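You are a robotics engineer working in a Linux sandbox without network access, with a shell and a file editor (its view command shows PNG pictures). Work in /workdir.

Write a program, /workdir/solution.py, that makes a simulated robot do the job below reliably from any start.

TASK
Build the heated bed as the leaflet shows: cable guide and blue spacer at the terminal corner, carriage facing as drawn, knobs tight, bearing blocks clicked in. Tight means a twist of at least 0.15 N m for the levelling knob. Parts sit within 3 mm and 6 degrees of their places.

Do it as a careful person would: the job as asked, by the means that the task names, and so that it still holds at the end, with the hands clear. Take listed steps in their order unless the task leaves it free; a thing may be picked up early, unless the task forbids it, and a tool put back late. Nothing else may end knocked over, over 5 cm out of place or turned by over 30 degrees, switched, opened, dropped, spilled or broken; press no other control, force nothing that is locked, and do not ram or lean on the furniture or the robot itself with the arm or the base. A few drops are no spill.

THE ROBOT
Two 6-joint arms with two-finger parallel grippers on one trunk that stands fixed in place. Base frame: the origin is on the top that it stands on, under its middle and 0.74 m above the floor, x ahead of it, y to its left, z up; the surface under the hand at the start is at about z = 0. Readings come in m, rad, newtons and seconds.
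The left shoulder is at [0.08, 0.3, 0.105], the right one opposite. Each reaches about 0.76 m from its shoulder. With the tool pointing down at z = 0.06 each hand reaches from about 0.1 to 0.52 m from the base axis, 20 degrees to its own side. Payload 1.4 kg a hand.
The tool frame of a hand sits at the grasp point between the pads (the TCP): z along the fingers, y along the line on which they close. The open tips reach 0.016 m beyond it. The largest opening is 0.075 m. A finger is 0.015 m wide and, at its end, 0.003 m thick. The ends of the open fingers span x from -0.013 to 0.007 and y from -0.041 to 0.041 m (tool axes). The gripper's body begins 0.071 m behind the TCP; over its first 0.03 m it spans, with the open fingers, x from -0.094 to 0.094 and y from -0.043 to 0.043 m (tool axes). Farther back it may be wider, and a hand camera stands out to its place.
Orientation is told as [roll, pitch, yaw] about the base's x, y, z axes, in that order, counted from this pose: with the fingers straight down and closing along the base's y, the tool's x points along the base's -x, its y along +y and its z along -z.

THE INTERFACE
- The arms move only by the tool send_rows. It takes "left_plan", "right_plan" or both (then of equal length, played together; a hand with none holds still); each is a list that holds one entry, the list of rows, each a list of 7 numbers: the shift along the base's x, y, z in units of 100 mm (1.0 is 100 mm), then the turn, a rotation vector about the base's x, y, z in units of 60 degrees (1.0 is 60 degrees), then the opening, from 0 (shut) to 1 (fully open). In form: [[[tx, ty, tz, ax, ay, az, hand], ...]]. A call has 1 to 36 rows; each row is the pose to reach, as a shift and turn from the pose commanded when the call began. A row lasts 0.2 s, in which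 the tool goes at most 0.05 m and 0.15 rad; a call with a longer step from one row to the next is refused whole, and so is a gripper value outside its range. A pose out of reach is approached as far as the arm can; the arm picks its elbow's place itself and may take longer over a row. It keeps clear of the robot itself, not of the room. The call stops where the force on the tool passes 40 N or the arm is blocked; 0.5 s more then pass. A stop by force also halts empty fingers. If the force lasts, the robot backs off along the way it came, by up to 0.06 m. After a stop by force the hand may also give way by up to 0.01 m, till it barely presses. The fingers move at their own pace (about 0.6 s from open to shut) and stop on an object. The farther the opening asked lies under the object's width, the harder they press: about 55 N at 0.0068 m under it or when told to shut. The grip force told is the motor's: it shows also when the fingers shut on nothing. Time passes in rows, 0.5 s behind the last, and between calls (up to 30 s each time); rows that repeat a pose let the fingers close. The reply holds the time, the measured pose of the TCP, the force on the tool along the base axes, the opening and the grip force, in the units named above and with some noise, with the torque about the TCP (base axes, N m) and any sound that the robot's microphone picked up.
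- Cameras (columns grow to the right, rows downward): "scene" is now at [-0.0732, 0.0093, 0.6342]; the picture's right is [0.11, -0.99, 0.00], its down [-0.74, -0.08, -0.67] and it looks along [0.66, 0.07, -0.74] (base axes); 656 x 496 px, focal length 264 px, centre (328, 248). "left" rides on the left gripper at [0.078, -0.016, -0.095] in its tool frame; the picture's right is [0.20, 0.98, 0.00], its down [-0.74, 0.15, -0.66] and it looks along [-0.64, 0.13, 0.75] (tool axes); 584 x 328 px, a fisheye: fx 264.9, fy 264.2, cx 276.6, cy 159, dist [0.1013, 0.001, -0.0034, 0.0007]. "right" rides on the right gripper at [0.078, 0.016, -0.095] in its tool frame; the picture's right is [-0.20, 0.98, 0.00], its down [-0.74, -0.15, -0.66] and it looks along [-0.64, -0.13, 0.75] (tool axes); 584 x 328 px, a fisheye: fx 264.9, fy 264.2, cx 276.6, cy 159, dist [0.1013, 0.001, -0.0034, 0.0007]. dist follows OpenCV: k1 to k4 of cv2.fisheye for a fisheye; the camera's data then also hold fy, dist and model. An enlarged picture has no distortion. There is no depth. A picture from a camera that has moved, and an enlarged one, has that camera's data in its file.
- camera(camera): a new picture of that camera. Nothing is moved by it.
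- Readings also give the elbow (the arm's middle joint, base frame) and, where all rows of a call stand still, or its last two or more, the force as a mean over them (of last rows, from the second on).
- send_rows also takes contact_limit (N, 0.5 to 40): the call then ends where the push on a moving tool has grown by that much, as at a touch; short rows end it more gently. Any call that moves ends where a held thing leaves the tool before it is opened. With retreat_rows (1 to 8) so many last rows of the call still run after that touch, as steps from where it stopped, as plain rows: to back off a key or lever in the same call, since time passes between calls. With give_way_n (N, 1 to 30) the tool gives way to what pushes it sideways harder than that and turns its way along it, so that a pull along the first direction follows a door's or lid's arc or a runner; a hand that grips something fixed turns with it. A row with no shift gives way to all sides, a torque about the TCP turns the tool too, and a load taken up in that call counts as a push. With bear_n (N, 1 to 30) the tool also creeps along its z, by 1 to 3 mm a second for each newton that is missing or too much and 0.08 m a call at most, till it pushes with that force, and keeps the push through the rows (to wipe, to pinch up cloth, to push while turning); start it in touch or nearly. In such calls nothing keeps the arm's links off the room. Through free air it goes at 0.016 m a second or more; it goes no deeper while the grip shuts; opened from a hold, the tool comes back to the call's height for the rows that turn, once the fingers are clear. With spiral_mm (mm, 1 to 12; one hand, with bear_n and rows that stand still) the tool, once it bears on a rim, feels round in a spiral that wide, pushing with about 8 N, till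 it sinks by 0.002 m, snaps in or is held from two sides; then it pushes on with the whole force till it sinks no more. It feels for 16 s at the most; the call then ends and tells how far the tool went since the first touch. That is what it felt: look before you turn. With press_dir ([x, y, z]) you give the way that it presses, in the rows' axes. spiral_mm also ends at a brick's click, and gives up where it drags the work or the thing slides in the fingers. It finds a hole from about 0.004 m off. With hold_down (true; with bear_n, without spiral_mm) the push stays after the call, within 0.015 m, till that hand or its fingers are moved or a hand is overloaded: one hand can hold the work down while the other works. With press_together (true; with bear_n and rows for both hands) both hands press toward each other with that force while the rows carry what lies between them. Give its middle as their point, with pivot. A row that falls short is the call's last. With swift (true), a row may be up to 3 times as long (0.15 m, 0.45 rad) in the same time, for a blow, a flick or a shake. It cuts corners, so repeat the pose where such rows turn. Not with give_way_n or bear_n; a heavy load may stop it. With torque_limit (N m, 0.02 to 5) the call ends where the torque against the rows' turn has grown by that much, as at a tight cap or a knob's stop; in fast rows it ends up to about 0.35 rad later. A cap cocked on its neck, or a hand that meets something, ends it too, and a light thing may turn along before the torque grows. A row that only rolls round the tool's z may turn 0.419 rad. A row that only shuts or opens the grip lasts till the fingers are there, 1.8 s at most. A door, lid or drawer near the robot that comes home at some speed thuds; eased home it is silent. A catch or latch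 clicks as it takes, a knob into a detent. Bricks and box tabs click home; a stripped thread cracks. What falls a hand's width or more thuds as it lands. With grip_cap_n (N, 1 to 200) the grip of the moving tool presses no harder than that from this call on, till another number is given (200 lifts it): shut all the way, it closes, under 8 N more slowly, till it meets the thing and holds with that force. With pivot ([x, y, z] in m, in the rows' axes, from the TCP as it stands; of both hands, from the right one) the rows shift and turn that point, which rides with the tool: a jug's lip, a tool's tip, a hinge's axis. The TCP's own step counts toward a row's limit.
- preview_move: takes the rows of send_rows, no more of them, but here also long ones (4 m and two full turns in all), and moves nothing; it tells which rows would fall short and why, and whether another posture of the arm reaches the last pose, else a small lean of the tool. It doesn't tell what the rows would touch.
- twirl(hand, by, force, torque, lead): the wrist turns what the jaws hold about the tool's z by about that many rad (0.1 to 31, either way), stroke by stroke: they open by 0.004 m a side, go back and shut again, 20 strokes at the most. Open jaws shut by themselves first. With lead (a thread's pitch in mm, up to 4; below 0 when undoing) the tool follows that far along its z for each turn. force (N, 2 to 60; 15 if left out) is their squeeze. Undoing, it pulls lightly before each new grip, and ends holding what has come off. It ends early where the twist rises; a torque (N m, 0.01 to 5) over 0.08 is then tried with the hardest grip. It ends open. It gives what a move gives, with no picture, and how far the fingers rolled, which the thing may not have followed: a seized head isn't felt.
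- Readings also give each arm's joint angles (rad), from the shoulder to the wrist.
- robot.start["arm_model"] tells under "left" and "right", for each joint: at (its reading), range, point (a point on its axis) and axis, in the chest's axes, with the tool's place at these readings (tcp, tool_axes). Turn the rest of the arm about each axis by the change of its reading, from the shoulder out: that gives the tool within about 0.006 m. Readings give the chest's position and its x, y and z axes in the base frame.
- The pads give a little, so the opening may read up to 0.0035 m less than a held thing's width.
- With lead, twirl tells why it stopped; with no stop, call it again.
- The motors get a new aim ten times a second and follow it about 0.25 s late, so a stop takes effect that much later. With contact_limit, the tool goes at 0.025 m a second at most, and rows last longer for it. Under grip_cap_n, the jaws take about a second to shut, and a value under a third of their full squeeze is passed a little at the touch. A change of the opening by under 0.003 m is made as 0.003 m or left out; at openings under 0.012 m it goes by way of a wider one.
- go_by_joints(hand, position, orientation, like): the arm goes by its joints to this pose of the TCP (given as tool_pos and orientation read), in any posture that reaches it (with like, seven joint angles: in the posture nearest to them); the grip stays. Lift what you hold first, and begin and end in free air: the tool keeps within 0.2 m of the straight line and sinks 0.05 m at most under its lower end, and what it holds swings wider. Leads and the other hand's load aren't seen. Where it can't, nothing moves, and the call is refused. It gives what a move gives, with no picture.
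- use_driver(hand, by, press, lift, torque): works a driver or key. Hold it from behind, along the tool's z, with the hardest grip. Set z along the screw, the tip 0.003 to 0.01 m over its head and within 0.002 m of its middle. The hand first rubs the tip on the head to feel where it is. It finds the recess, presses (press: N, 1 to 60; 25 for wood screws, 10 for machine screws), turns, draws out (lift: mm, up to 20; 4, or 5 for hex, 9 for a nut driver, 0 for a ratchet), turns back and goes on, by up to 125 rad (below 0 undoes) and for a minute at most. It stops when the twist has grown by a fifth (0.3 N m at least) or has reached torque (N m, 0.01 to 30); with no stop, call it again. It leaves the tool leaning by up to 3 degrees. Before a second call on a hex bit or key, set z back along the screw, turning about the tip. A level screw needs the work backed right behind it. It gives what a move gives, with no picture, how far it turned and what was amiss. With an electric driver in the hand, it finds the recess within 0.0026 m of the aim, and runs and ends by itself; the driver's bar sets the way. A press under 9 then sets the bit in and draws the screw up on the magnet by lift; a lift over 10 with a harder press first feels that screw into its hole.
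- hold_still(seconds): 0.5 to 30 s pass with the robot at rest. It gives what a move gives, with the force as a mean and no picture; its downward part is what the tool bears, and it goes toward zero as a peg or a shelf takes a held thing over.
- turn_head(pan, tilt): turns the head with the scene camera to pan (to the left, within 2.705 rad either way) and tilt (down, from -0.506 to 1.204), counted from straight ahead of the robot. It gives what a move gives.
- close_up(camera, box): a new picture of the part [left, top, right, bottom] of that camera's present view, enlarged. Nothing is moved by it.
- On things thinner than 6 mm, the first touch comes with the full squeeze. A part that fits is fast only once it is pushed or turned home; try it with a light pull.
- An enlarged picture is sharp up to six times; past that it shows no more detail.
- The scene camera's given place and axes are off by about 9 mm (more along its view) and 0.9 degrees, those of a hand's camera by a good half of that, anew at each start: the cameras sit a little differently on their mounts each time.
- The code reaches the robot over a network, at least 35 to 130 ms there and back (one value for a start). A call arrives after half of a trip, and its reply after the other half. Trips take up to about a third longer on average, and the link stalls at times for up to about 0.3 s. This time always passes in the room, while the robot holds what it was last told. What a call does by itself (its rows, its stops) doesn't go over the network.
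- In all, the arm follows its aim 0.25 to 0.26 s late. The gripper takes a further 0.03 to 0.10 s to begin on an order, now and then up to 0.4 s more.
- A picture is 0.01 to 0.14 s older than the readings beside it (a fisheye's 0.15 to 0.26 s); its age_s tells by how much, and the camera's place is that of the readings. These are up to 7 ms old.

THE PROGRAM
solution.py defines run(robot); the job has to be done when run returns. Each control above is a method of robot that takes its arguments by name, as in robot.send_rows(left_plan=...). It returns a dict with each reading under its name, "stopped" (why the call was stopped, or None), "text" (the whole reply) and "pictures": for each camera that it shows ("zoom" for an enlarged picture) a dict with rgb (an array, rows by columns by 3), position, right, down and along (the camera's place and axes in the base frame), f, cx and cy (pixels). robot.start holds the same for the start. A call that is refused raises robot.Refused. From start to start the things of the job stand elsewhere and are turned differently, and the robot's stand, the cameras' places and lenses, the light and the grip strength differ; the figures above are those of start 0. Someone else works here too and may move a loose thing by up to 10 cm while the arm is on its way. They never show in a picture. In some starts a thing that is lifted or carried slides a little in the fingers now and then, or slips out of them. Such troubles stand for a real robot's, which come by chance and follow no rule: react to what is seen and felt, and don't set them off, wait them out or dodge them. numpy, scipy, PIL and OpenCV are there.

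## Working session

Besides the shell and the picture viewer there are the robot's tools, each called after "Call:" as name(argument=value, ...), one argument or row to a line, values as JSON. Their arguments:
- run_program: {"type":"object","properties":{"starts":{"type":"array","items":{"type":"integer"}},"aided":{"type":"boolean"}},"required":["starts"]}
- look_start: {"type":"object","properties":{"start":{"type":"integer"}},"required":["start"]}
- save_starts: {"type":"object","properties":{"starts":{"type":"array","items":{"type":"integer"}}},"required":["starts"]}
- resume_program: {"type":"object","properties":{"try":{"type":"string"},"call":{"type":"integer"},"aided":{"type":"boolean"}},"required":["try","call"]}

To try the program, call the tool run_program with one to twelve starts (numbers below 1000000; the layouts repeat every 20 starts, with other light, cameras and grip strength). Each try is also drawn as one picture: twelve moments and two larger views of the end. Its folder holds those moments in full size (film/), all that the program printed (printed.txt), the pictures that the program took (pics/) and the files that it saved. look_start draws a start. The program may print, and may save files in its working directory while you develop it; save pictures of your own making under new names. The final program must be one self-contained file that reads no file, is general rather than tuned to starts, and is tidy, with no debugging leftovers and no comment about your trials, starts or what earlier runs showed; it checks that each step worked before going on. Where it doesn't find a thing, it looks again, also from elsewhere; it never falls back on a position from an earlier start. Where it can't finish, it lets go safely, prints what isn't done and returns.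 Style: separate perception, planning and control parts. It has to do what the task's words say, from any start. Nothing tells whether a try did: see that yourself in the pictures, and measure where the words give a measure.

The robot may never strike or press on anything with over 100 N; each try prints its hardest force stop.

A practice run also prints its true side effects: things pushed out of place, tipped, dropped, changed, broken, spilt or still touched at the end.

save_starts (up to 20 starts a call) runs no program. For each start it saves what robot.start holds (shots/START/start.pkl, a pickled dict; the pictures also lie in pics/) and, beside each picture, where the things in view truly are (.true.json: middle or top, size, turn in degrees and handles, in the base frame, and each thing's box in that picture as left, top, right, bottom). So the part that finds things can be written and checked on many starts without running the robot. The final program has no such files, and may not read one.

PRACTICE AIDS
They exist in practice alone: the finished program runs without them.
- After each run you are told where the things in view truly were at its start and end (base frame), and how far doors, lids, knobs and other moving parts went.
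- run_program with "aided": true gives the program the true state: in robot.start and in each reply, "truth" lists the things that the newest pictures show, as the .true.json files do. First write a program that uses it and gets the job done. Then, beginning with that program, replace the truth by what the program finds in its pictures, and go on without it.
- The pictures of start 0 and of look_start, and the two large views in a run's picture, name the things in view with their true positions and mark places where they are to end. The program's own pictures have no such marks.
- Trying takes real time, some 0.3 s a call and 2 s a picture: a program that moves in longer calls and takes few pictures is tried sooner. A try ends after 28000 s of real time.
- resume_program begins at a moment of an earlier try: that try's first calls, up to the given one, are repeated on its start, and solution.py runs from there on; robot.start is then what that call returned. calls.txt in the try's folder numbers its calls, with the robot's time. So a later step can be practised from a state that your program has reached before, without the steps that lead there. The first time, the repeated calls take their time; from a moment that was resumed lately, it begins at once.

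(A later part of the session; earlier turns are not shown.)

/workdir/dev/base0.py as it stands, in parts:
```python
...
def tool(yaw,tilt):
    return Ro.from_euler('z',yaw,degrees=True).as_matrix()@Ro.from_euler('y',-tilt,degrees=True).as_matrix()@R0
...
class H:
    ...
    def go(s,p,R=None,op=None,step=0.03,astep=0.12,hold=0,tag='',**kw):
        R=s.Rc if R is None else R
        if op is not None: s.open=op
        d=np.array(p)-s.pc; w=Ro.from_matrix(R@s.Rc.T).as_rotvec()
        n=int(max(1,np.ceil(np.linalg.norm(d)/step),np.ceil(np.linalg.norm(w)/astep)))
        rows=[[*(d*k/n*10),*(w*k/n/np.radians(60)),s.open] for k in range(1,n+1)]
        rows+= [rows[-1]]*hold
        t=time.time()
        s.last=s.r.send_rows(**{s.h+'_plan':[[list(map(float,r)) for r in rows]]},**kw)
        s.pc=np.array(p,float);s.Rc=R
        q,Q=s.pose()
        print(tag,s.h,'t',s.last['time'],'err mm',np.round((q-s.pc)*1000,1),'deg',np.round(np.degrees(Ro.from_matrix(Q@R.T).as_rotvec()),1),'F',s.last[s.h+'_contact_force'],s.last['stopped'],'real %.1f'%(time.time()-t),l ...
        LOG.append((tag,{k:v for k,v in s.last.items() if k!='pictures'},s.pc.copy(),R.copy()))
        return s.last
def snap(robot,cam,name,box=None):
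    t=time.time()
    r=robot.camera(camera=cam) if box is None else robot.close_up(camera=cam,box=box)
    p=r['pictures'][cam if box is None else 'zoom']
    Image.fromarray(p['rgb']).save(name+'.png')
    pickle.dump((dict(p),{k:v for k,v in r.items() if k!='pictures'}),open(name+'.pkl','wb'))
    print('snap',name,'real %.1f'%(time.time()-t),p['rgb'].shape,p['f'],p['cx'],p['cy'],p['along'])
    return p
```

Call:
run_program(
  starts=[0],
  aided=true,
)

```text
start 0: the program ran to its end; ended at 50 s after 66 calls; force stops 0; side effects: none; picture: runs/003_start0/film.png
truly, at the start (base frame, m): heated bed middle [0.337, 0.079, 0.017], turned -98.0 degrees; cable guide middle [0.261, -0.076, 0.009], turned -102.0 degrees; short spacer middle [0.184, -0.162, 0.007], turned -26.0 degrees; tall spacer middle [0.236, -0.205, 0.009], turned 34.0 degrees; tall spacer middle [0.212, -0.121, 0.009], turned -67.0 degrees; tall spacer middle [0.301, -0.198, 0.009], turned 10.0 degrees; bed carriage middle [0.301, 0.373, 0.014], turned 91.0 degrees; levelling knob middle [0.306, -0.289, 0.007], turned -72.0 degrees; levelling knob middle [0.456, -0.113, 0.007], turned -100.0 degrees; levelling knob middle [0.389, -0.098, 0.007], turned -151.0 degrees; levelling knob middle [0.384, -0.204, 0.007], turned 29.0 degrees; bearing block middle [0.496, -0.182, 0.013], turned 165.0 degrees; bearing block middle [0.563, -0.173, 0.013], turned 79.0 degrees; bearing block middle [0.61, -0.293, 0.013], turned 43.0 degrees; leaflet middle [0.619, 0.09, 0.133], turned -90.0 degrees
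truly, at the end (base frame, m): heated bed middle [0.337, 0.079, 0.017], turned -98.0 degrees; cable guide middle [0.261, -0.076, 0.009], turned -102.0 degrees; short spacer middle [0.184, -0.162, 0.007], turned -26.0 degrees; tall spacer middle [0.236, -0.205, 0.009], turned 34.0 degrees; tall spacer middle [0.212, -0.121, 0.009], turned -67.0 degrees; tall spacer middle [0.301, -0.198, 0.009], turned 10.0 degrees; bed carriage middle [0.301, 0.373, 0.014], turned 91.0 degrees; levelling knob middle [0.306, -0.289, 0.007], turned -72.0 degrees; levelling knob middle [0.456, -0.113, 0.007], turned -100.0 degrees; levelling knob middle [0.389, -0.098, 0.007], turned -151.0 degrees; levelling knob middle [0.384, -0.204, 0.007], turned 29.0 degrees; bearing block middle [0.496, -0.182, 0.013], turned 165.0 degrees; bearing block middle [0.563, -0.173, 0.013], turned 79.0 degrees; bearing block middle [0.61, -0.293, 0.013], turned 43.0 degrees; leaflet middle [0.619, 0.09, 0.133], turned -90.0 degrees
one real 0.5 []
s1 0 right t 32.0 err mm [-0.8  1.3 -1.6] deg [-0.4  0.7  0.1] F [2.1, 3.1, 1.0] None real 0.3 []
s1 -1 right t 32.8 err mm [-1.5 -0.4 -3.3] deg [-0.7  0.9  0.1] F [2.6, 4.4, 1.1] None real 0.3 []
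s1 -2 right t 33.5 err mm [-2.   0.2 -3.5] deg [-0.7  0.9  0.1] F [1.9, 3.6, 1.3] None real 0.3 []
s1 -3 right t 34.3 err mm [-2.6  0.5 -3.6] deg [-0.8  0.9  0.1] F [2.4, 4.2, 0.6] None real 0.3 []
s1 -2 right t 35.0 err mm [-2.5 -0.5 -3.7] deg [-0.8  0.9  0.1] F [1.6, 3.3, 0.1] None real 0.4 []
s1 -1 right t 35.8 err mm [-2.7 -1.4 -3.6] deg [-0.8  0.9  0.1] F [2.2, 1.6, 0.0] None real 0.3 []
s1 0 right t 36.6 err mm [-3.1 -2.1 -3.6] deg [-0.8  0.9  0.1] F [0.1, 2.0, -0.9] None real 0.5 []
s2 1 right t 37.3 err mm [-2.9 -2.2 -4.6] deg [-0.8  0.9  0.1] F [0.9, -0.3, -0.4] None real 0.3 []
s2 2 right t 38.1 err mm [-2.8 -2.2 -5.5] deg [-0.8  0.9  0.1] F [0.1, -0.4, -0.2] None real 0.3 []
s2 3 right t 38.8 err mm [-2.7 -2.1 -6.4] deg [-0.8  0.9  0.1] F [-1.6, -0.2, -1.2] None real 0.4 []
s2 4 right t 39.6 err mm [-2.  -1.5 -6.4] deg [-0.6  0.8  0.2] F [0.3, -0.8, -2.5] None real 0.4 []
s2 5 right t 40.4 err mm [-2.  -1.4 -7.3] deg [-0.6  0.8  0.2] F [0.3, -0.5, -1.8] None real 0.4 []
s2 6 right t 41.1 err mm [-1.6 -1.  -7.6] deg [-0.6  0.8  0.2] F [-0.8, -0.7, -2.3] None real 0.3 []
s2 5 right t 41.9 err mm [-1.5 -0.9 -6.6] deg [-0.6  0.8  0.2] F [-0.2, -0.4, -1.5] None real 0.5 []
s2 4 right t 42.6 err mm [-1.5 -0.9 -5.5] deg [-0.6  0.8  0.2] F [-0.5, -0.4, -1.7] None real 0.3 []
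s2 3 right t 43.4 err mm [-1.6 -0.9 -4.4] deg [-0.5  0.7  0.1] F [0.5, 0.5, -0.8] None real 0.3 []
s2 2 right t 44.1 err mm [-1.7 -0.9 -3.5] deg [-0.5  0.7  0.1] F [0.4, 2.1, 0.1] None real 0.3 []
s2 1 right t 44.9 err mm [-1.7 -0.9 -2.5] deg [-0.5  0.7  0.1] F [0.7, 1.9, 0.5] None real 0.3 []
s2 0 right t 45.7 err mm [-1.6 -0.8 -1.5] deg [-0.5  0.7  0.1] F [0.4, 0.4, -0.1] None real 0.3 []
s2 -1 right t 46.4 err mm [-1.5 -0.6 -0.5] deg [-0.5  0.7  0.1] F [1.8, 0.5, 0.7] None real 0.3 []
s2 -2 right t 47.2 err mm [-1.5  0.3  0.5] deg [-0.3  0.6  0.1] F [1.5, 1.1, 1.5] None real 0.5 []
s2 -3 right t 47.9 err mm [-1.3  0.7  1.2] deg [-0.2  0.5  0.1] F [1.2, 2.0, 1.1] None real 0.4 []
s2 -2 right t 48.7 err mm [-1.3  0.6  0.2] deg [-0.2  0.5  0.1] F [1.9, 1.3, 1.0] None real 0.3 []
s2 -1 right t 49.4 err mm [-1.2  0.6 -0.8] deg [-0.2  0.5  0.1] F [-0.1, 1.2, 0.2] None real 0.4 []
s2 0 right t 50.2 err mm [-0.8  0.3 -2.1] deg [-0.2  0.5  0.1] F [0.3, 2.0, 0.1] None real 0.4 []
```

```bash
cd /workdir; d=$(ls -d runs/* | tail -1); echo $d; cat $d/printed.txt; ls $d/pics | wc -l; head -20 $d/calls.txt
```

```text
runs/003_start0
a right t 2.2 err mm [1.5 1.5 0.1] deg [-0.3  0.7  0.4] F [3.3, 2.7, 1.4] None real 0.8 []
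time: 2.2
left_tool_pos: [0.3986, 0.2941, 0.1253]
left_orientation: [-0.014, 0.007, 0.002]
left_contact_force: [0.1, 0.7, 0.5]
left_ft_torque: [0.01, -0.01, 0.04]
left_gripper_width: 0.075
left_finger_force: 0.1
left_joint angles: [0.01, 0.442, 0.0, 1.283, 1.424, 1.557, 0.01]
left_elbow: [0.1928, 0.299, 0.3441]
right_tool_pos: [0.2515, -0.1185, 0.1001]
right_orientation: [0.005, -0.249, 0.703]
right_contact_force: [3.3, 2.7, 1.4]
right_ft_torque: [-0.04, 0.07, 0.0]
right_gripper_width: 0.075
right_finger_force: 0.1
right_joint angles: [0.756, -0.093, 0.0, 1.998, 0.984, 1.578, 0.051]
right_elbow: [0.057, -0.303, 0.3679]
right joints allow a turn about the tool's z of: [2.094, -2.269]
chest position: [-0.0, 0.0001, 0.1048]
chest axes: [[1.0, 0.0, 0.0], [0.0, 1.0, 0.0], [0.0, 0.0, 1.0]]
head pan, tilt: [0.106, 0.84]
b right t 3.3 err mm [0.5 2.  4.7] deg [ 0.6 -0.1  0.4] F [0.4, -0.1, 2.9] None real 0.4 []
snap a0 real 1.1 (328, 584, 3) 264.9 276.6 159.0 [ 0.71    0.4326 -0.5555]
snap a1 real 1.0 (584, 584, 3) 793.6 245.9 515.4 [ 0.71    0.4326 -0.5557]
snap a2 real 1.1 (584, 584, 3) 297.2 245.3 367.1 [ 0.71    0.4325 -0.5557]
c right t 5.0 err mm [-0.7  0.3 -5.2] deg [-0.2  0.7  0.5] F [0.0, -0.9, -2.9] None real 0.4 []
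d right t 6.5 err mm [-0.9 -0.1  1.6] deg [ 0.7 -0.4 -0.6] F [-4.9, -7.1, -3.0] None real 0.5 []
snap b0 real 1.0 (328, 584, 3) 264.9 276.6 159.0 [ 0.6377  0.5386 -0.5506]
e right t 8.3 err mm [-0.1  0.5 -4.6] deg [-1.   1.1  0.3] F [3.0, 3.0, 0.7] None real 0.7 []
snap c0 real 0.9 (328, 584, 3) 264.9 276.6 159.0 [ 0.6141  0.5326 -0.5825]
snap c1 real 1.0 (584, 584, 3) 297.2 245.3 367.1 [ 0.6141  0.5326 -0.5825]
snap c2 real 0.8 (496, 656, 3) 263.5 328.0 248.0 [ 0.6639  0.0715 -0.7444]
s0 1 right t 9.7 err mm [-1.   0.4 -4.6] deg [-1.   1.1  0.2] F [3.3, 4.0, 0.9] None real 0.3 []
s0 2 right t 10.5 err mm [-1.7  0.6 -4.7] deg [-1.   1.   0.2] F [2.8, 2.4, 0.0] None real 0.2 []
s0 3 right t 11.2 err mm [-2.2  0.2 -5. ] deg [-0.9  1.   0.1] F [1.7, 2.6, 0.7] None real 0.2 []
s0 4 right t 12.0 err mm [-3.1  0.1 -5. ] deg [-1.1  1.   0.1] F [0.4, 1.4, -0.5] None real 0.2 []
s0 5 right t 12.8 err mm [-3.5  0.  -4.9] deg [-1.  1.  0.] F [0.6, 2.0, -1.0] None real 0.3 []
s0 6 right t 13.5 err mm [-4.5  0.1 -4.8] deg [-1.  1.  0.] F [0.6, 0.1, -0.9] None real 0.2 []
s0 5 right t 14.3 err mm [-3.4  0.1 -4.8] deg [-1.  1.  0.] F [0.5, 1.0, -1.8] None real 0.2 []
s0 4 right t 15.0 err mm [-2.3  0.2 -4.8] deg [-1.  1.  0.] F [2.0, 2.9, 0.7] None real 0.4 []
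s0 3 right t 15.8 err mm [-1.5  0.3 -4.7] deg [-1.   0.9  0.1] F [1.5, 3.3, -0.5] None real 0.3 []
s0 2 right t 16.6 err mm [-1.   0.5 -4.4] deg [-0.9  1.   0.1] F [2.4, 2.8, 0.4] None real 0.3 []
s0 1 right t 17.3 err mm [-0.4  0.4 -3.8] deg [-0.8  0.9  0.2] F [0.7, 2.8, -0.6] None real 0.3 []
s0 0 right t 18.1 err mm [ 0.1  0.4 -4. ] deg [-0.9  1.   0.3] F [3.2, 3.1, 1.3] None real 0.3 []
s0 -1 right t 18.8 err mm [-0.2 -0.9 -4.7] deg [-1.   1.   0.3] F [2.5, 3.5, 0.4] None real 0.3 []
s0 -2 right t 19.6 err mm [-0.1 -0.8 -3.8] deg [-0.9  1.   0.3] F [3.8, 3.2, 0.8] None real 0.3 []
s0 -3 right t 20.4 err mm [-0.2 -0.9 -3.8] deg [-0.9  1.1  0.4] F [2.4, 3.8, 0.0] None real 0.5 []
s0 -2 right t 21.2 err mm [-1.2 -0.9 -3.8] deg [-0.9  1.1  0.4] F [1.5, 3.5, 0.3] None real 0.3 []
s0 -1 right t 22.1 err mm [-1.5 -1.3 -4.1] deg [-0.9  1.1  0.3] F [1.7, 3.1, 0.7] None real 0.4 []
s0 0 right t 22.9 err mm [-2.4 -1.3 -4.1] deg [-0.9  1.1  0.3] F [0.6, 1.8, -0.6] None real 0.3 []
s1 1 right t 23.7 err mm [-2.5 -2.1 -4. ] deg [-0.9  1.1  0.3] F [1.2, 0.7, -0.5] None real 0.4 []
s1 2 right t 24.4 err mm [-2.8 -2.9 -4. ] deg [-0.9  1.1  0.3] F [-0.1, -0.9, -0.8] None real 0.4 []
s1 3 right t 25.2 err mm [-2.5 -3.  -3. ] deg [-0.8  1.   0.2] F [-0.4, -1.5, -0.8] None real 0.3 []
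s1 4 right t 25.9 err mm [-2.6 -3.3 -2.6] deg [-0.7  0.9  0.2] F [-1.1, -2.1, -1.0] None real 0.5 []
s1 5 right t 26.7 err mm [-2.6 -4.1 -2.6] deg [-0.7  0.9  0.2] F [-1.4, -5.5, -1.0] None real 0.4 []
s1 6 right t 27.5 err mm [-1.2 -2.9 -0.4] deg [-0.3  0.6  0.3] F [-1.6, -2.9, -0.2] None real 0.4 []
s1 5 right t 28.2 err mm [-1.2 -1.9 -0.3] deg [-0.3  0.6  0.3] F [-1.3, -2.1, -0.2] None real 0.4 []
s1 4 right t 29.0 err mm [-1.  -1.  -0.3] deg [-0.3  0.6  0.3] F [-1.2, -1.5, -0.3] None real 0.4 []
s1 3 right t 29.7 err mm [-1.   0.  -0.3] deg [-0.3  0.6  0.3] F [0.7, 1.0, 1.0] None real 0.4 []
s1 2 right t 30.5 err mm [-0.8  0.7 -0.3] deg [-0.3  0.6  0.3] F [1.9, 1.0, 0.9] None real 0.4 []
s1 1 right t 31.3 err mm [-1.   0.9 -0.7] deg [-0.4  0.7  0.3] F [2.6, 2.8, 1.9] None real 0.5 []
s1 0 right t 32.0 err mm [-0.8  1.3 -1.6] deg [-0.4  0.7  0.1] F [2.1, 3.1, 1.0] None real 0.3 []
s1 -1 right t 32.8 err mm [-1.5 -0.4 -3.3] deg [-0.7  0.9  0.1] F [2.6, 4.4, 1.1] None real 0.3 []
s1 -2 right t 33.5 err mm [-2.   0.2 -3.5] deg [-0.7  0.9  0.1] F [1.9, 3.6, 1.3] None real 0.3 []
s1 -3 right t 34.3 err mm [-2.6  0.5 -3.6] deg [-0.8  0.9  0.1] F [2.4, 4.2, 0.6] None real 0.3 []
s1 -2 right t 35.0 err mm [-2.5 -0.5 -3.7] deg [-0.8  0.9  0.1] F [1.6, 3.3, 0.1] None real 0.4 []
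s1 -1 right t 35.8 err mm [-2.7 -1.4 -3.6] deg [-0.8  0.9  0.1] F [2.2, 1.6, 0.0] None real 0.3 []
s1 0 right t 36.6 err mm [-3.1 -2.1 -3.6] deg [-0.8  0.9  0.1] F [0.1, 2.0, -0.9] None real 0.5 []
s2 1 right t 37.3 err mm [-2.9 -2.2 -4.6] deg [-0.8  0.9  0.1] F [0.9, -0.3, -0.4] None real 0.3 []
s2 2 right t 38.1 err mm [-2.8 -2.2 -5.5] deg [-0.8  0.9  0.1] F [0.1, -0.4, -0.2] None real 0.3 []
s2 3 right t 38.8 err mm [-2.7 -2.1 -6.4] deg [-0.8  0.9  0.1] F [-1.6, -0.2, -1.2] None real 0.4 []
s2 4 right t 39.6 err mm [-2.  -1.5 -6.4] deg [-0.6  0.8  0.2] F [0.3, -0.8, -2.5] None real 0.4 []
s2 5 right t 40.4 err mm [-2.  -1.4 -7.3] deg [-0.6  0.8  0.2] F [0.3, -0.5, -1.8] None real 0.4 []
s2 6 right t 41.1 err mm [-1.6 -1.  -7.6] deg [-0.6  0.8  0.2] F [-0.8, -0.7, -2.3] None real 0.3 []
s2 5 right t 41.9 err mm [-1.5 -0.9 -6.6] deg [-0.6  0.8  0.2] F [-0.2, -0.4, -1.5] None real 0.5 []
s2 4 right t 42.6 err mm [-1.5 -0.9 -5.5] deg [-0.6  0.8  0.2] F [-0.5, -0.4, -1.7] None real 0.3 []
s2 3 right t 43.4 err mm [-1.6 -0.9 -4.4] deg [-0.5  0.7  0.1] F [0.5, 0.5, -0.8] None real 0.3 []
s2 2 right t 44.1 err mm [-1.7 -0.9 -3.5] deg [-0.5  0.7  0.1] F [0.4, 2.1, 0.1] None real 0.3 []
s2 1 right t 44.9 err mm [-1.7 -0.9 -2.5] deg [-0.5  0.7  0.1] F [0.7, 1.9, 0.5] None real 0.3 []
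s2 0 right t 45.7 err mm [-1.6 -0.8 -1.5] deg [-0.5  0.7  0.1] F [0.4, 0.4, -0.1] None real 0.3 []
s2 -1 right t 46.4 err mm [-1.5 -0.6 -0.5] deg [-0.5  0.7  0.1] F [1.8, 0.5, 0.7] None real 0.3 []
s2 -2 right t 47.2 err mm [-1.5  0.3  0.5] deg [-0.3  0.6  0.1] F [1.5, 1.1, 1.5] None real 0.5 []
s2 -3 right t 47.9 err mm [-1.3  0.7  1.2] deg [-0.2  0.5  0.1] F [1.2, 2.0, 1.1] None real 0.4 []
s2 -2 right t 48.7 err mm [-1.3  0.6  0.2] deg [-0.2  0.5  0.1] F [1.9, 1.3, 1.0] None real 0.3 []
s2 -1 right t 49.4 err mm [-1.2  0.6 -0.8] deg [-0.2  0.5  0.1] F [-0.1, 1.2, 0.2] None real 0.4 []
s2 0 right t 50.2 err mm [-0.8  0.3 -2.1] deg [-0.2  0.5  0.1] F [0.3, 2.0, 0.1] None real 0.4 []
20
1 2.2 s send_rows
2 3.3 s send_rows
3 3.3 s camera
4 3.5 s close_up
5 3.8 s close_up
6 5.0 s send_rows
7 6.5 s send_rows
8 6.6 s camera
9 8.3 s send_rows
10 8.3 s camera
11 8.5 s close_up
12 8.7 s camera
13 9.7 s send_rows
14 10.5 s send_rows
15 11.2 s send_rows
16 12.0 s send_rows
17 12.8 s send_rows
18 13.5 s send_rows
19 14.3 s send_rows
20 15.0 s send_rows
```

```bash
cd /workdir/runs/003_start0; python3 - <<'EOF'
from PIL import Image
W=Image.new('RGB',(1168,328*2+584))
for n,xy in (('a0',(0,0)),('b0',(584,0)),('c0',(0,328)),('a1',(0,656)),('c1',(584,656))):
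    W.paste(Image.open(n+'.png'),xy)
W.paste(Image.open('c2.png').crop((150,120,656,448)),(584,328))
W.save('/workdir/pics/m.png')
EOF
```

```text
(no output)
```

View /workdir/pics/m.png

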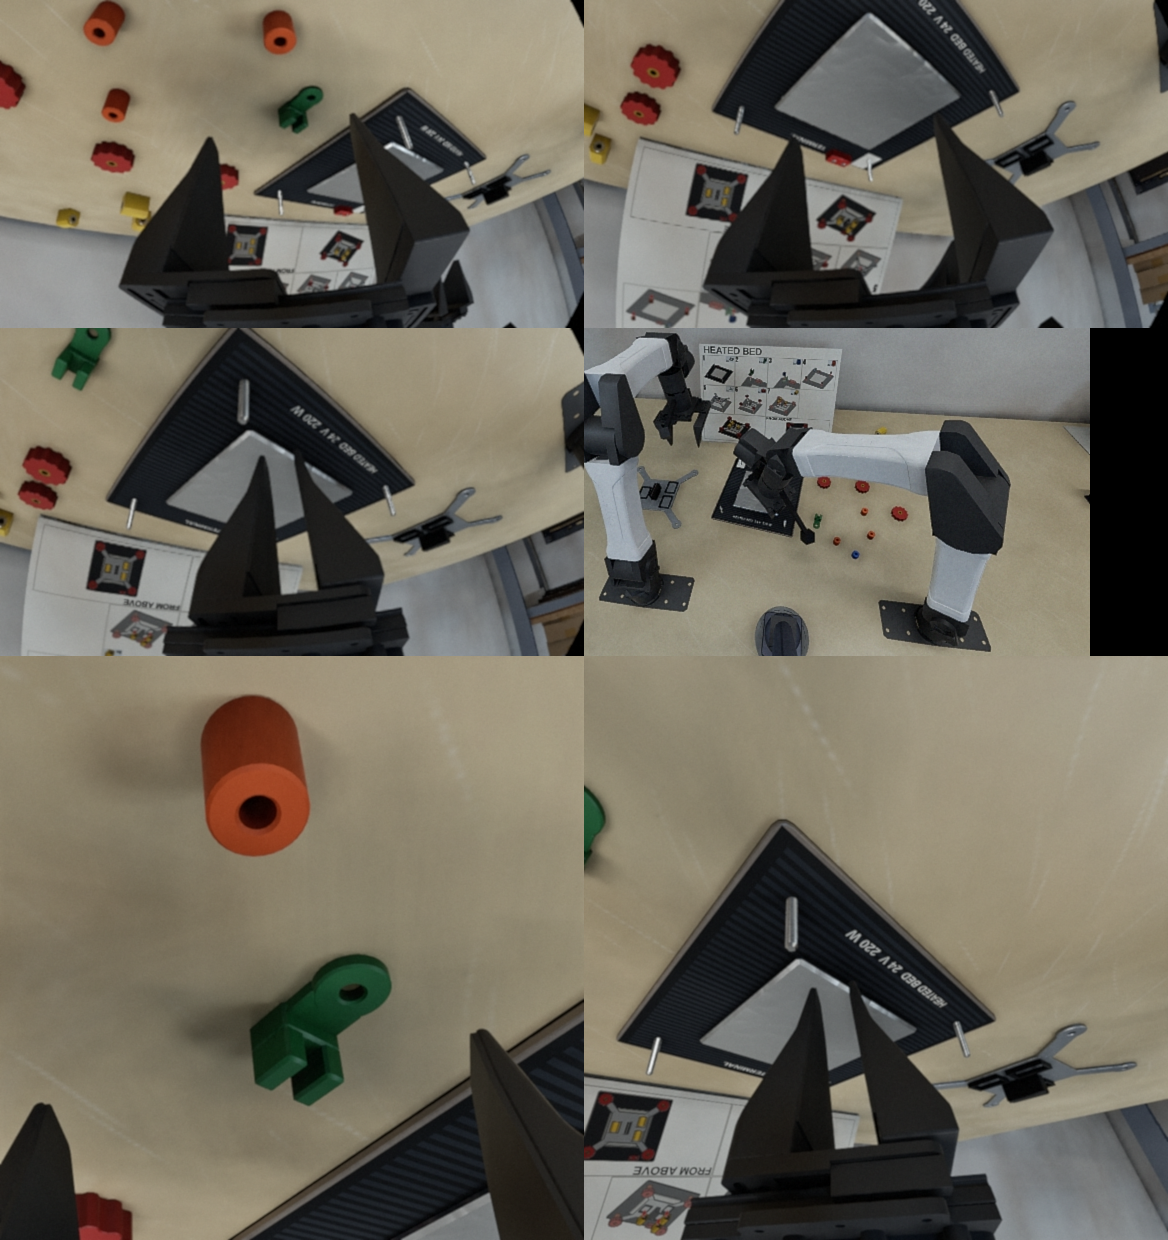

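```bash
cd /workdir; sed -i "s/^        print(tag,s.h/        if 0: print(tag,s.h/; s/^    print('snap'/    if 0: print('snap'/" dev/base0.py
cat dev/base0.py > solution.py; cat >> solution.py <<'EOF'
def snap2(robot,hd,name,box):
    p=robot.close_up(camera=hd.h,box=box)
    pickle.dump((dict(p['pictures']['zoom']),{k:v for k,v in hd.last.items() if k!='pictures'}),open(name+'.pkl','wb'))
def run(robot):
    rng=np.random.default_rng(1)
    r=H(robot,'right'); l=H(robot,'left')
    bed=[t for t in robot.start['truth'] if t['name']=='heated bed'][0]
    c=np.array(bed['centre'])
    for hd,sg in ((r,-1),(l,1)):
        base=np.array([0.06,0.3*sg,0]); home=hd.pc.copy(); Rh=hd.Rc.copy()
        for k in range(24):
            while True:
                p=c+np.r_[rng.uniform(-0.12,0.07),rng.uniform(-0.05,0.13)*sg,0];p[2]=rng.uniform(0.07,0.13)
                d=p-base; rad=np.hypot(*d[:2]); tilt=rng.uniform(0,25)
                if rad<0.39+tilt*0.005: break
            az=np.degrees(np.arctan2(d[1],d[0]))
            hd.go(p,tool(az+rng.uniform(-60,60),tilt),op=0.2,hold=2)
            snap2(robot,hd,f'{hd.h}{k:02d}',[70,0,490,260])
        hd.go(home+[0,0,0.02],Rh)
    robot.camera(camera='scene')
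    snap(robot,'scene','s0',[270,240,380,335])
EOF
```

```text
(no output)
```

Call:
run_program(
  starts=[0,1],
  aided=true,
)

```text
start 0: the program ran to its end; ended at 126 s after 100 calls; force stops 0; side effects: none; picture: runs/004_start0/film.png
truly, at the start (base frame, m): heated bed middle [0.337, 0.079, 0.017], turned -98.0 degrees; cable guide middle [0.261, -0.076, 0.009], turned -102.0 degrees; short spacer middle [0.184, -0.162, 0.007], turned -26.0 degrees; tall spacer middle [0.236, -0.205, 0.009], turned 34.0 degrees; tall spacer middle [0.212, -0.121, 0.009], turned -67.0 degrees; tall spacer middle [0.301, -0.198, 0.009], turned 10.0 degrees; bed carriage middle [0.301, 0.373, 0.014], turned 91.0 degrees; levelling knob middle [0.306, -0.289, 0.007], turned -72.0 degrees; levelling knob middle [0.456, -0.113, 0.007], turned -100.0 degrees; levelling knob middle [0.389, -0.098, 0.007], turned -151.0 degrees; levelling knob middle [0.384, -0.204, 0.007], turned 29.0 degrees; bearing block middle [0.496, -0.182, 0.013], turned 165.0 degrees; bearing block middle [0.563, -0.173, 0.013], turned 79.0 degrees; bearing block middle [0.61, -0.293, 0.013], turned 43.0 degrees; leaflet middle [0.619, 0.09, 0.133], turned -90.0 degrees
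truly, at the end (base frame, m): heated bed middle [0.337, 0.079, 0.017], turned -98.0 degrees; cable guide middle [0.261, -0.076, 0.009], turned -102.0 degrees; short spacer middle [0.184, -0.162, 0.007], turned -26.0 degrees; tall spacer middle [0.236, -0.205, 0.009], turned 34.0 degrees; tall spacer middle [0.212, -0.121, 0.009], turned -67.0 degrees; tall spacer middle [0.301, -0.198, 0.009], turned 10.0 degrees; bed carriage middle [0.301, 0.373, 0.014], turned 91.0 degrees; levelling knob middle [0.306, -0.289, 0.007], turned -72.0 degrees; levelling knob middle [0.456, -0.113, 0.007], turned -100.0 degrees; levelling knob middle [0.389, -0.098, 0.007], turned -151.0 degrees; levelling knob middle [0.384, -0.204, 0.007], turned 29.0 degrees; bearing block middle [0.496, -0.182, 0.013], turned 165.0 degrees; bearing block middle [0.563, -0.173, 0.013], turned 79.0 degrees; bearing block middle [0.61, -0.293, 0.013], turned 43.0 degrees; leaflet middle [0.619, 0.09, 0.133], turned -90.0 degrees

start 1: the program ran to its end; ended at 134 s after 100 calls; force stops 0; side effects: none; picture: runs/004_start1/film.png
truly, at the start (base frame, m): heated bed middle [0.351, 0.042, 0.017], turned -91.0 degrees; cable guide middle [0.174, -0.06, 0.009], turned 131.0 degrees; short spacer middle [0.171, -0.299, 0.007], turned 139.0 degrees; tall spacer middle [0.239, -0.185, 0.009], turned 155.0 degrees; tall spacer middle [0.283, -0.135, 0.009], turned 61.0 degrees; tall spacer middle [0.287, -0.188, 0.009], turned -64.0 degrees; bed carriage middle [0.304, 0.348, 0.014], turned 169.0 degrees; levelling knob middle [0.341, -0.371, 0.007], turned -175.0 degrees; levelling knob middle [0.454, -0.109, 0.007], turned 75.0 degrees; levelling knob middle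 [0.339, -0.168, 0.007], turned 5.0 degrees; levelling knob middle [0.529, -0.302, 0.007], turned -161.0 degrees; bearing block middle [0.535, -0.092, 0.013], turned -96.0 degrees; bearing block middle [0.446, -0.276, 0.013], turned -70.0 degrees; bearing block middle [0.541, -0.213, 0.013], turned 153.0 degrees; leaflet middle [0.671, 0.056, 0.133], turned -89.0 degrees
truly, at the end (base frame, m): heated bed middle [0.351, 0.042, 0.017], turned -91.0 degrees; cable guide middle [0.174, -0.06, 0.009], turned 131.0 degrees; short spacer middle [0.171, -0.299, 0.007], turned 139.0 degrees; tall spacer middle [0.239, -0.185, 0.009], turned 155.0 degrees; tall spacer middle [0.283, -0.135, 0.009], turned 61.0 degrees; tall spacer middle [0.287, -0.188, 0.009], turned -64.0 degrees; bed carriage middle [0.304, 0.348, 0.014], turned 169.0 degrees; levelling knob middle [0.341, -0.371, 0.007], turned -175.0 degrees; levelling knob middle [0.454, -0.109, 0.007], turned 75.0 degrees; levelling knob middle [0.339, -0.168, 0.007], turned 5.0 degrees; levelling knob middle [0.529, -0.302, 0.007], turned -161.0 degrees; bearing block middle [0.535, -0.092, 0.013], turned -96.0 degrees; bearing block middle [0.446, -0.276, 0.013], turned -70.0 degrees; bearing block middle [0.541, -0.213, 0.013], turned 153.0 degrees; leaflet middle [0.671, 0.056, 0.133], turned -89.0 degrees
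```

```bash
cd /workdir; ls runs; python3 - <<'EOF'
import pickle,numpy as np,cv2
from PIL import Image
ims=[cv2.resize(pickle.load(open(f'runs/004_start0/{h}{k:02d}.pkl','rb'))[0]['rgb'],(400,400),interpolation=cv2.INTER_AREA) for h in('right','left') for k in range(3)]
Image.fromarray(np.vstack([np.hstack(ims[:3]),np.hstack(ims[3:])])).save('pics/m.png')
EOF
```

```text
002_start0
003_start0
004_start0
004_start1
```

View /workdir/pics/m.png

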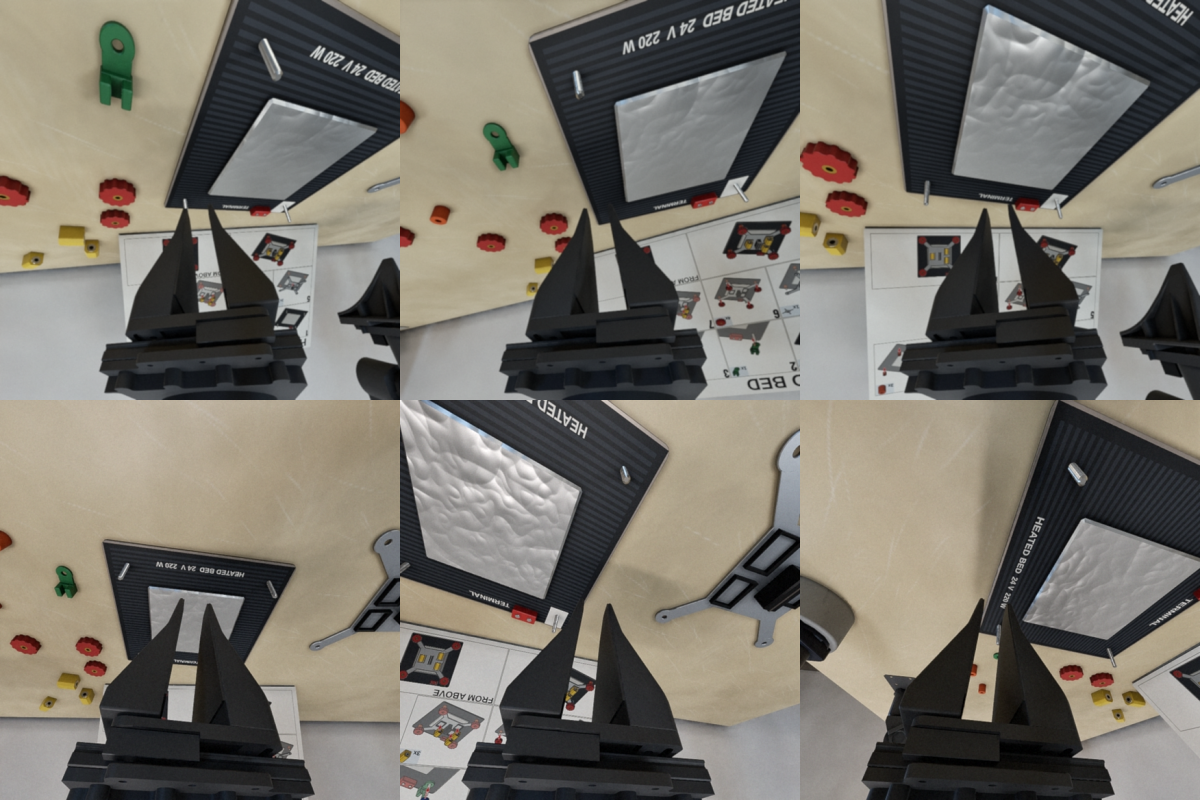

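```bash
cd /workdir; cat dev/base0.py > solution.py; cat >> solution.py <<'EOF'
def snap2(robot,hd,name,box):
    p=robot.close_up(camera=hd.h,box=[int(b) for b in box])
    pickle.dump((dict(p['pictures']['zoom']),{k:v for k,v in hd.last.items() if k!='pictures'}),open(name+'.pkl','wb'))
    Image.fromarray(p['pictures']['zoom']['rgb']).save(name+'.png')
def run(robot):
    r=H(robot,'right'); l=H(robot,'left')
    def view(hd,name,pt,yaw,tilt,back,half):
        R=tool(yaw,tilt)
        sg=1 if hd.h=='right' else -1
        cam=np.array([0.078,0.016*sg,-0.095]); al=np.array([-0.64,-0.13*sg,0.75]); dn=np.array([-0.74,-0.15*sg,-0.66])
        d=al-0.30*dn; d/=np.linalg.norm(d)
        p=np.array(pt)-R@(cam+d*back)
        hd.go([*hd.pc[:2],0.09]);hd.go([p[0],p[1],0.09],R);hd.go(p,hold=2)
        print(name,p)
        snap2(robot,hd,name+'_w',[70,0,490,260])
        snap2(robot,hd,name+'_z',[277-half,82-half,277+half,82+half])
    view(r,'stud',[0.241,0.007,0.015],50,10,0.15,60)
    view(r,'guide',[0.261,-0.076,0.006],60,0,0.13,60)
    view(r,'guide2',[0.261,-0.076,0.006],0,25,0.14,60)
    view(r,'knob',[0.389,-0.098,0.006],40,0,0.14,60)
    view(r,'block',[0.496,-0.182,0.01],20,15,0.15,60)
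    view(r,'spacer',[0.212,-0.121,0.009],50,0,0.13,50)
    r.go([0.3,-0.3,0.12],tool(0,0))
    view(l,'term',[0.433,0.151,0.01],-20,10,0.16,70)
    view(l,'car',[0.301,0.373,0.01],20,0,0.19,80)
    view(l,'car2',[0.301,0.373,0.01],-60,10,0.19,80)
    l.go([0.2,0.55,0.12],tool(60,0))
    snap(robot,'scene','s0',[270,240,380,335])
    snap(robot,'scene','s1',[180,240,290,335])
EOF
```

```text
(no output)
```

Call:
run_program(
  starts=[0],
)

```text
start 0: the program ran to its end; ended at 52 s after 49 calls; force stops 0; side effects: none; picture: runs/005_start0/film.png
truly, at the start (base frame, m): heated bed middle [0.337, 0.079, 0.017], turned -98.0 degrees; cable guide middle [0.261, -0.076, 0.009], turned -102.0 degrees; short spacer middle [0.184, -0.162, 0.007], turned -26.0 degrees; tall spacer middle [0.236, -0.205, 0.009], turned 34.0 degrees; tall spacer middle [0.212, -0.121, 0.009], turned -67.0 degrees; tall spacer middle [0.301, -0.198, 0.009], turned 10.0 degrees; bed carriage middle [0.301, 0.373, 0.014], turned 91.0 degrees; levelling knob middle [0.306, -0.289, 0.007], turned -72.0 degrees; levelling knob middle [0.456, -0.113, 0.007], turned -100.0 degrees; levelling knob middle [0.389, -0.098, 0.007], turned -151.0 degrees; levelling knob middle [0.384, -0.204, 0.007], turned 29.0 degrees; bearing block middle [0.496, -0.182, 0.013], turned 165.0 degrees; bearing block middle [0.563, -0.173, 0.013], turned 79.0 degrees; bearing block middle [0.61, -0.293, 0.013], turned 43.0 degrees; leaflet middle [0.619, 0.09, 0.133], turned -90.0 degrees
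truly, at the end (base frame, m): heated bed middle [0.337, 0.079, 0.017], turned -98.0 degrees; cable guide middle [0.261, -0.076, 0.009], turned -102.0 degrees; short spacer middle [0.184, -0.162, 0.007], turned -26.0 degrees; tall spacer middle [0.236, -0.205, 0.009], turned 34.0 degrees; tall spacer middle [0.212, -0.121, 0.009], turned -67.0 degrees; tall spacer middle [0.301, -0.198, 0.009], turned 10.0 degrees; bed carriage middle [0.301, 0.373, 0.014], turned 91.0 degrees; levelling knob middle [0.306, -0.289, 0.007], turned -72.0 degrees; levelling knob middle [0.456, -0.113, 0.007], turned -100.0 degrees; levelling knob middle [0.389, -0.098, 0.007], turned -151.0 degrees; levelling knob middle [0.384, -0.204, 0.007], turned 29.0 degrees; bearing block middle [0.496, -0.182, 0.013], turned 165.0 degrees; bearing block middle [0.563, -0.173, 0.013], turned 79.0 degrees; bearing block middle [0.61, -0.293, 0.013], turned 43.0 degrees
stud [0.25039164 0.01238187 0.05922676]
guide [ 0.27851441 -0.05640484  0.02955191]
guide2 [ 0.26686494 -0.08055268  0.04478365]
knob [ 0.40855426 -0.08753513  0.03867129]
block [ 0.50316585 -0.18336656  0.05494393]
spacer [ 0.23265099 -0.10474388  0.03255191]
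term [0.43833552 0.15216261 0.06250936]
car [0.30234578 0.37398398 0.08826818]
car2 [0.295395   0.38363686 0.08735715]
```

```bash
cd /workdir; cat > dev/mont.py <<'EOF'
import sys,numpy as np
from PIL import Image
def mont(ims,cols,size=None,out='/workdir/pics/m.png'):
    ims=[Image.open(i).convert('RGB') if isinstance(i,str) else Image.fromarray(i) for i in ims]
    if size: ims=[i.resize((size,int(i.size[1]*size/i.size[0])),Image.LANCZOS) for i in ims]
    w=max(i.size[0] for i in ims);h=max(i.size[1] for i in ims)
    W=Image.new('RGB',(w*cols,h*((len(ims)+cols-1)//cols)))
    for k,i in enumerate(ims): W.paste(i,(k%cols*w,k//cols*h))
    W.save(out)
if __name__=='__main__': mont(sys.argv[3:],int(sys.argv[1]),int(sys.argv[2]))
EOF
cd runs/005_start0; python3 ../../dev/mont.py 3 0 stud_z.png guide_z.png guide2_z.png knob_z.png block_z.png spacer_z.png term_z.png car_z.png car2_z.png
```

```text
(no output)
```

View /workdir/pics/m.png

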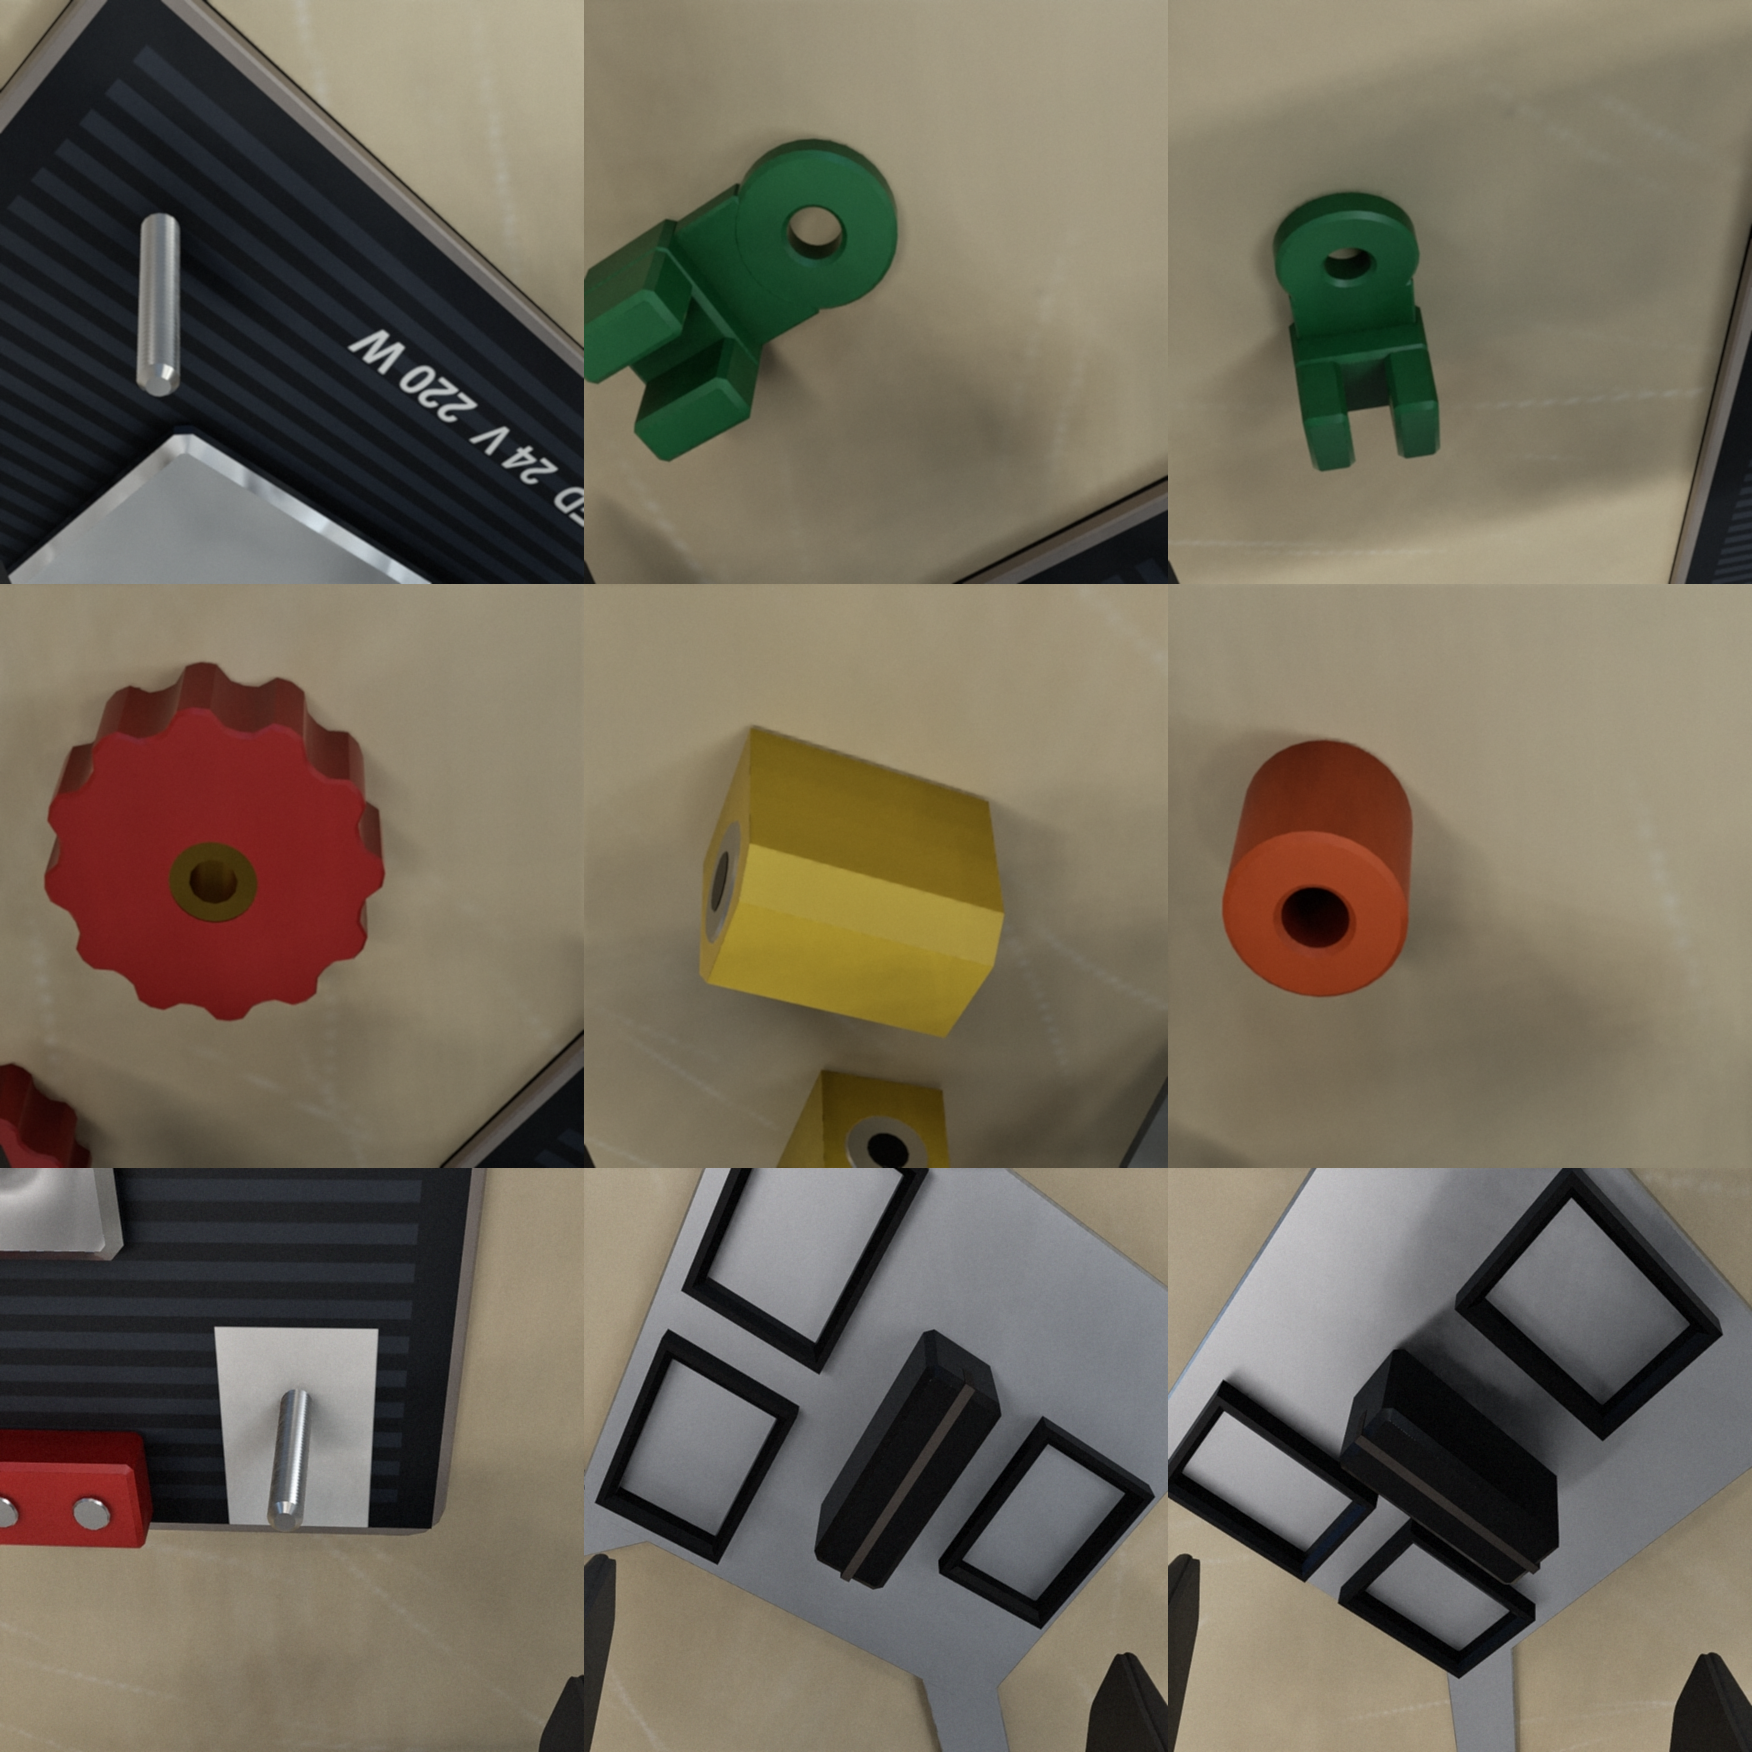

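```bash
cd /workdir; cat > dev/ortho.py <<'EOF'
import numpy as np,cv2,pickle
def Tm(p,yaw=0):
    T=np.eye(4);c,s=np.cos(yaw),np.sin(yaw);T[:2,:2]=[[c,-s],[s,c]];T[:3,3]=p;return T
def camT(p):
    T=np.eye(4);U,_,V=np.linalg.svd(np.c_[p['right'],p['down'],p['along']]);T[:3,:3]=U@V;T[:3,3]=p['position'];return T
def ortho(p,Tco,z,x0,x1,y0,y1,res,grid=10,gain=1.0):
    xs=np.arange(x0,x1,res);ys=np.arange(y1,y0,-res)
    X,Y=np.meshgrid(xs,ys);P=np.stack([X,Y,X*0+z],-1)/1000@Tco[:3,:3].T+Tco[:3,3]
    u=p['f']*P[...,0]/P[...,2]+p['cx']-.5;v=p['f']*P[...,1]/P[...,2]+p['cy']-.5
    o=cv2.remap(p['rgb'],u.astype('f4'),v.astype('f4'),cv2.INTER_CUBIC)
    o=(255*(o/255.)**(1/gain)).astype('u1')
    if grid:
        for g in range(-200,201,grid):
            i=int(round((g-x0)/res));j=int(round((y1-g)/res))
            if 0<=i<o.shape[1]: o[::4,i]=(0,255,255);cv2.putText(o,str(g),(i+1,10),0,.3,(255,0,0))
            if 0<=j<o.shape[0]: o[j,::4]=(0,255,255);cv2.putText(o,str(g),(1,j-1),0,.3,(255,0,0))
    return o
EOF
python3 - <<'EOF'
import sys;sys.path.insert(0,'dev')
from ortho import *;from mont import mont
p=pickle.load(open('runs/005_start0/s0.pkl','rb'))[0]
q=pickle.load(open('runs/005_start0/s1.pkl','rb'))[0]
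a=ortho(p,np.linalg.inv(camT(p))@Tm([.337,.079,0],np.radians(-98)),4,-130,130,-130,130,0.36,20,1.5)
b=ortho(q,np.linalg.inv(camT(q))@Tm([.301,.373,0],np.radians(91)),3,-130,130,-130,130,0.36,20,1.5)
mont([a,b],2)
EOF
```

```text
(no output)
```

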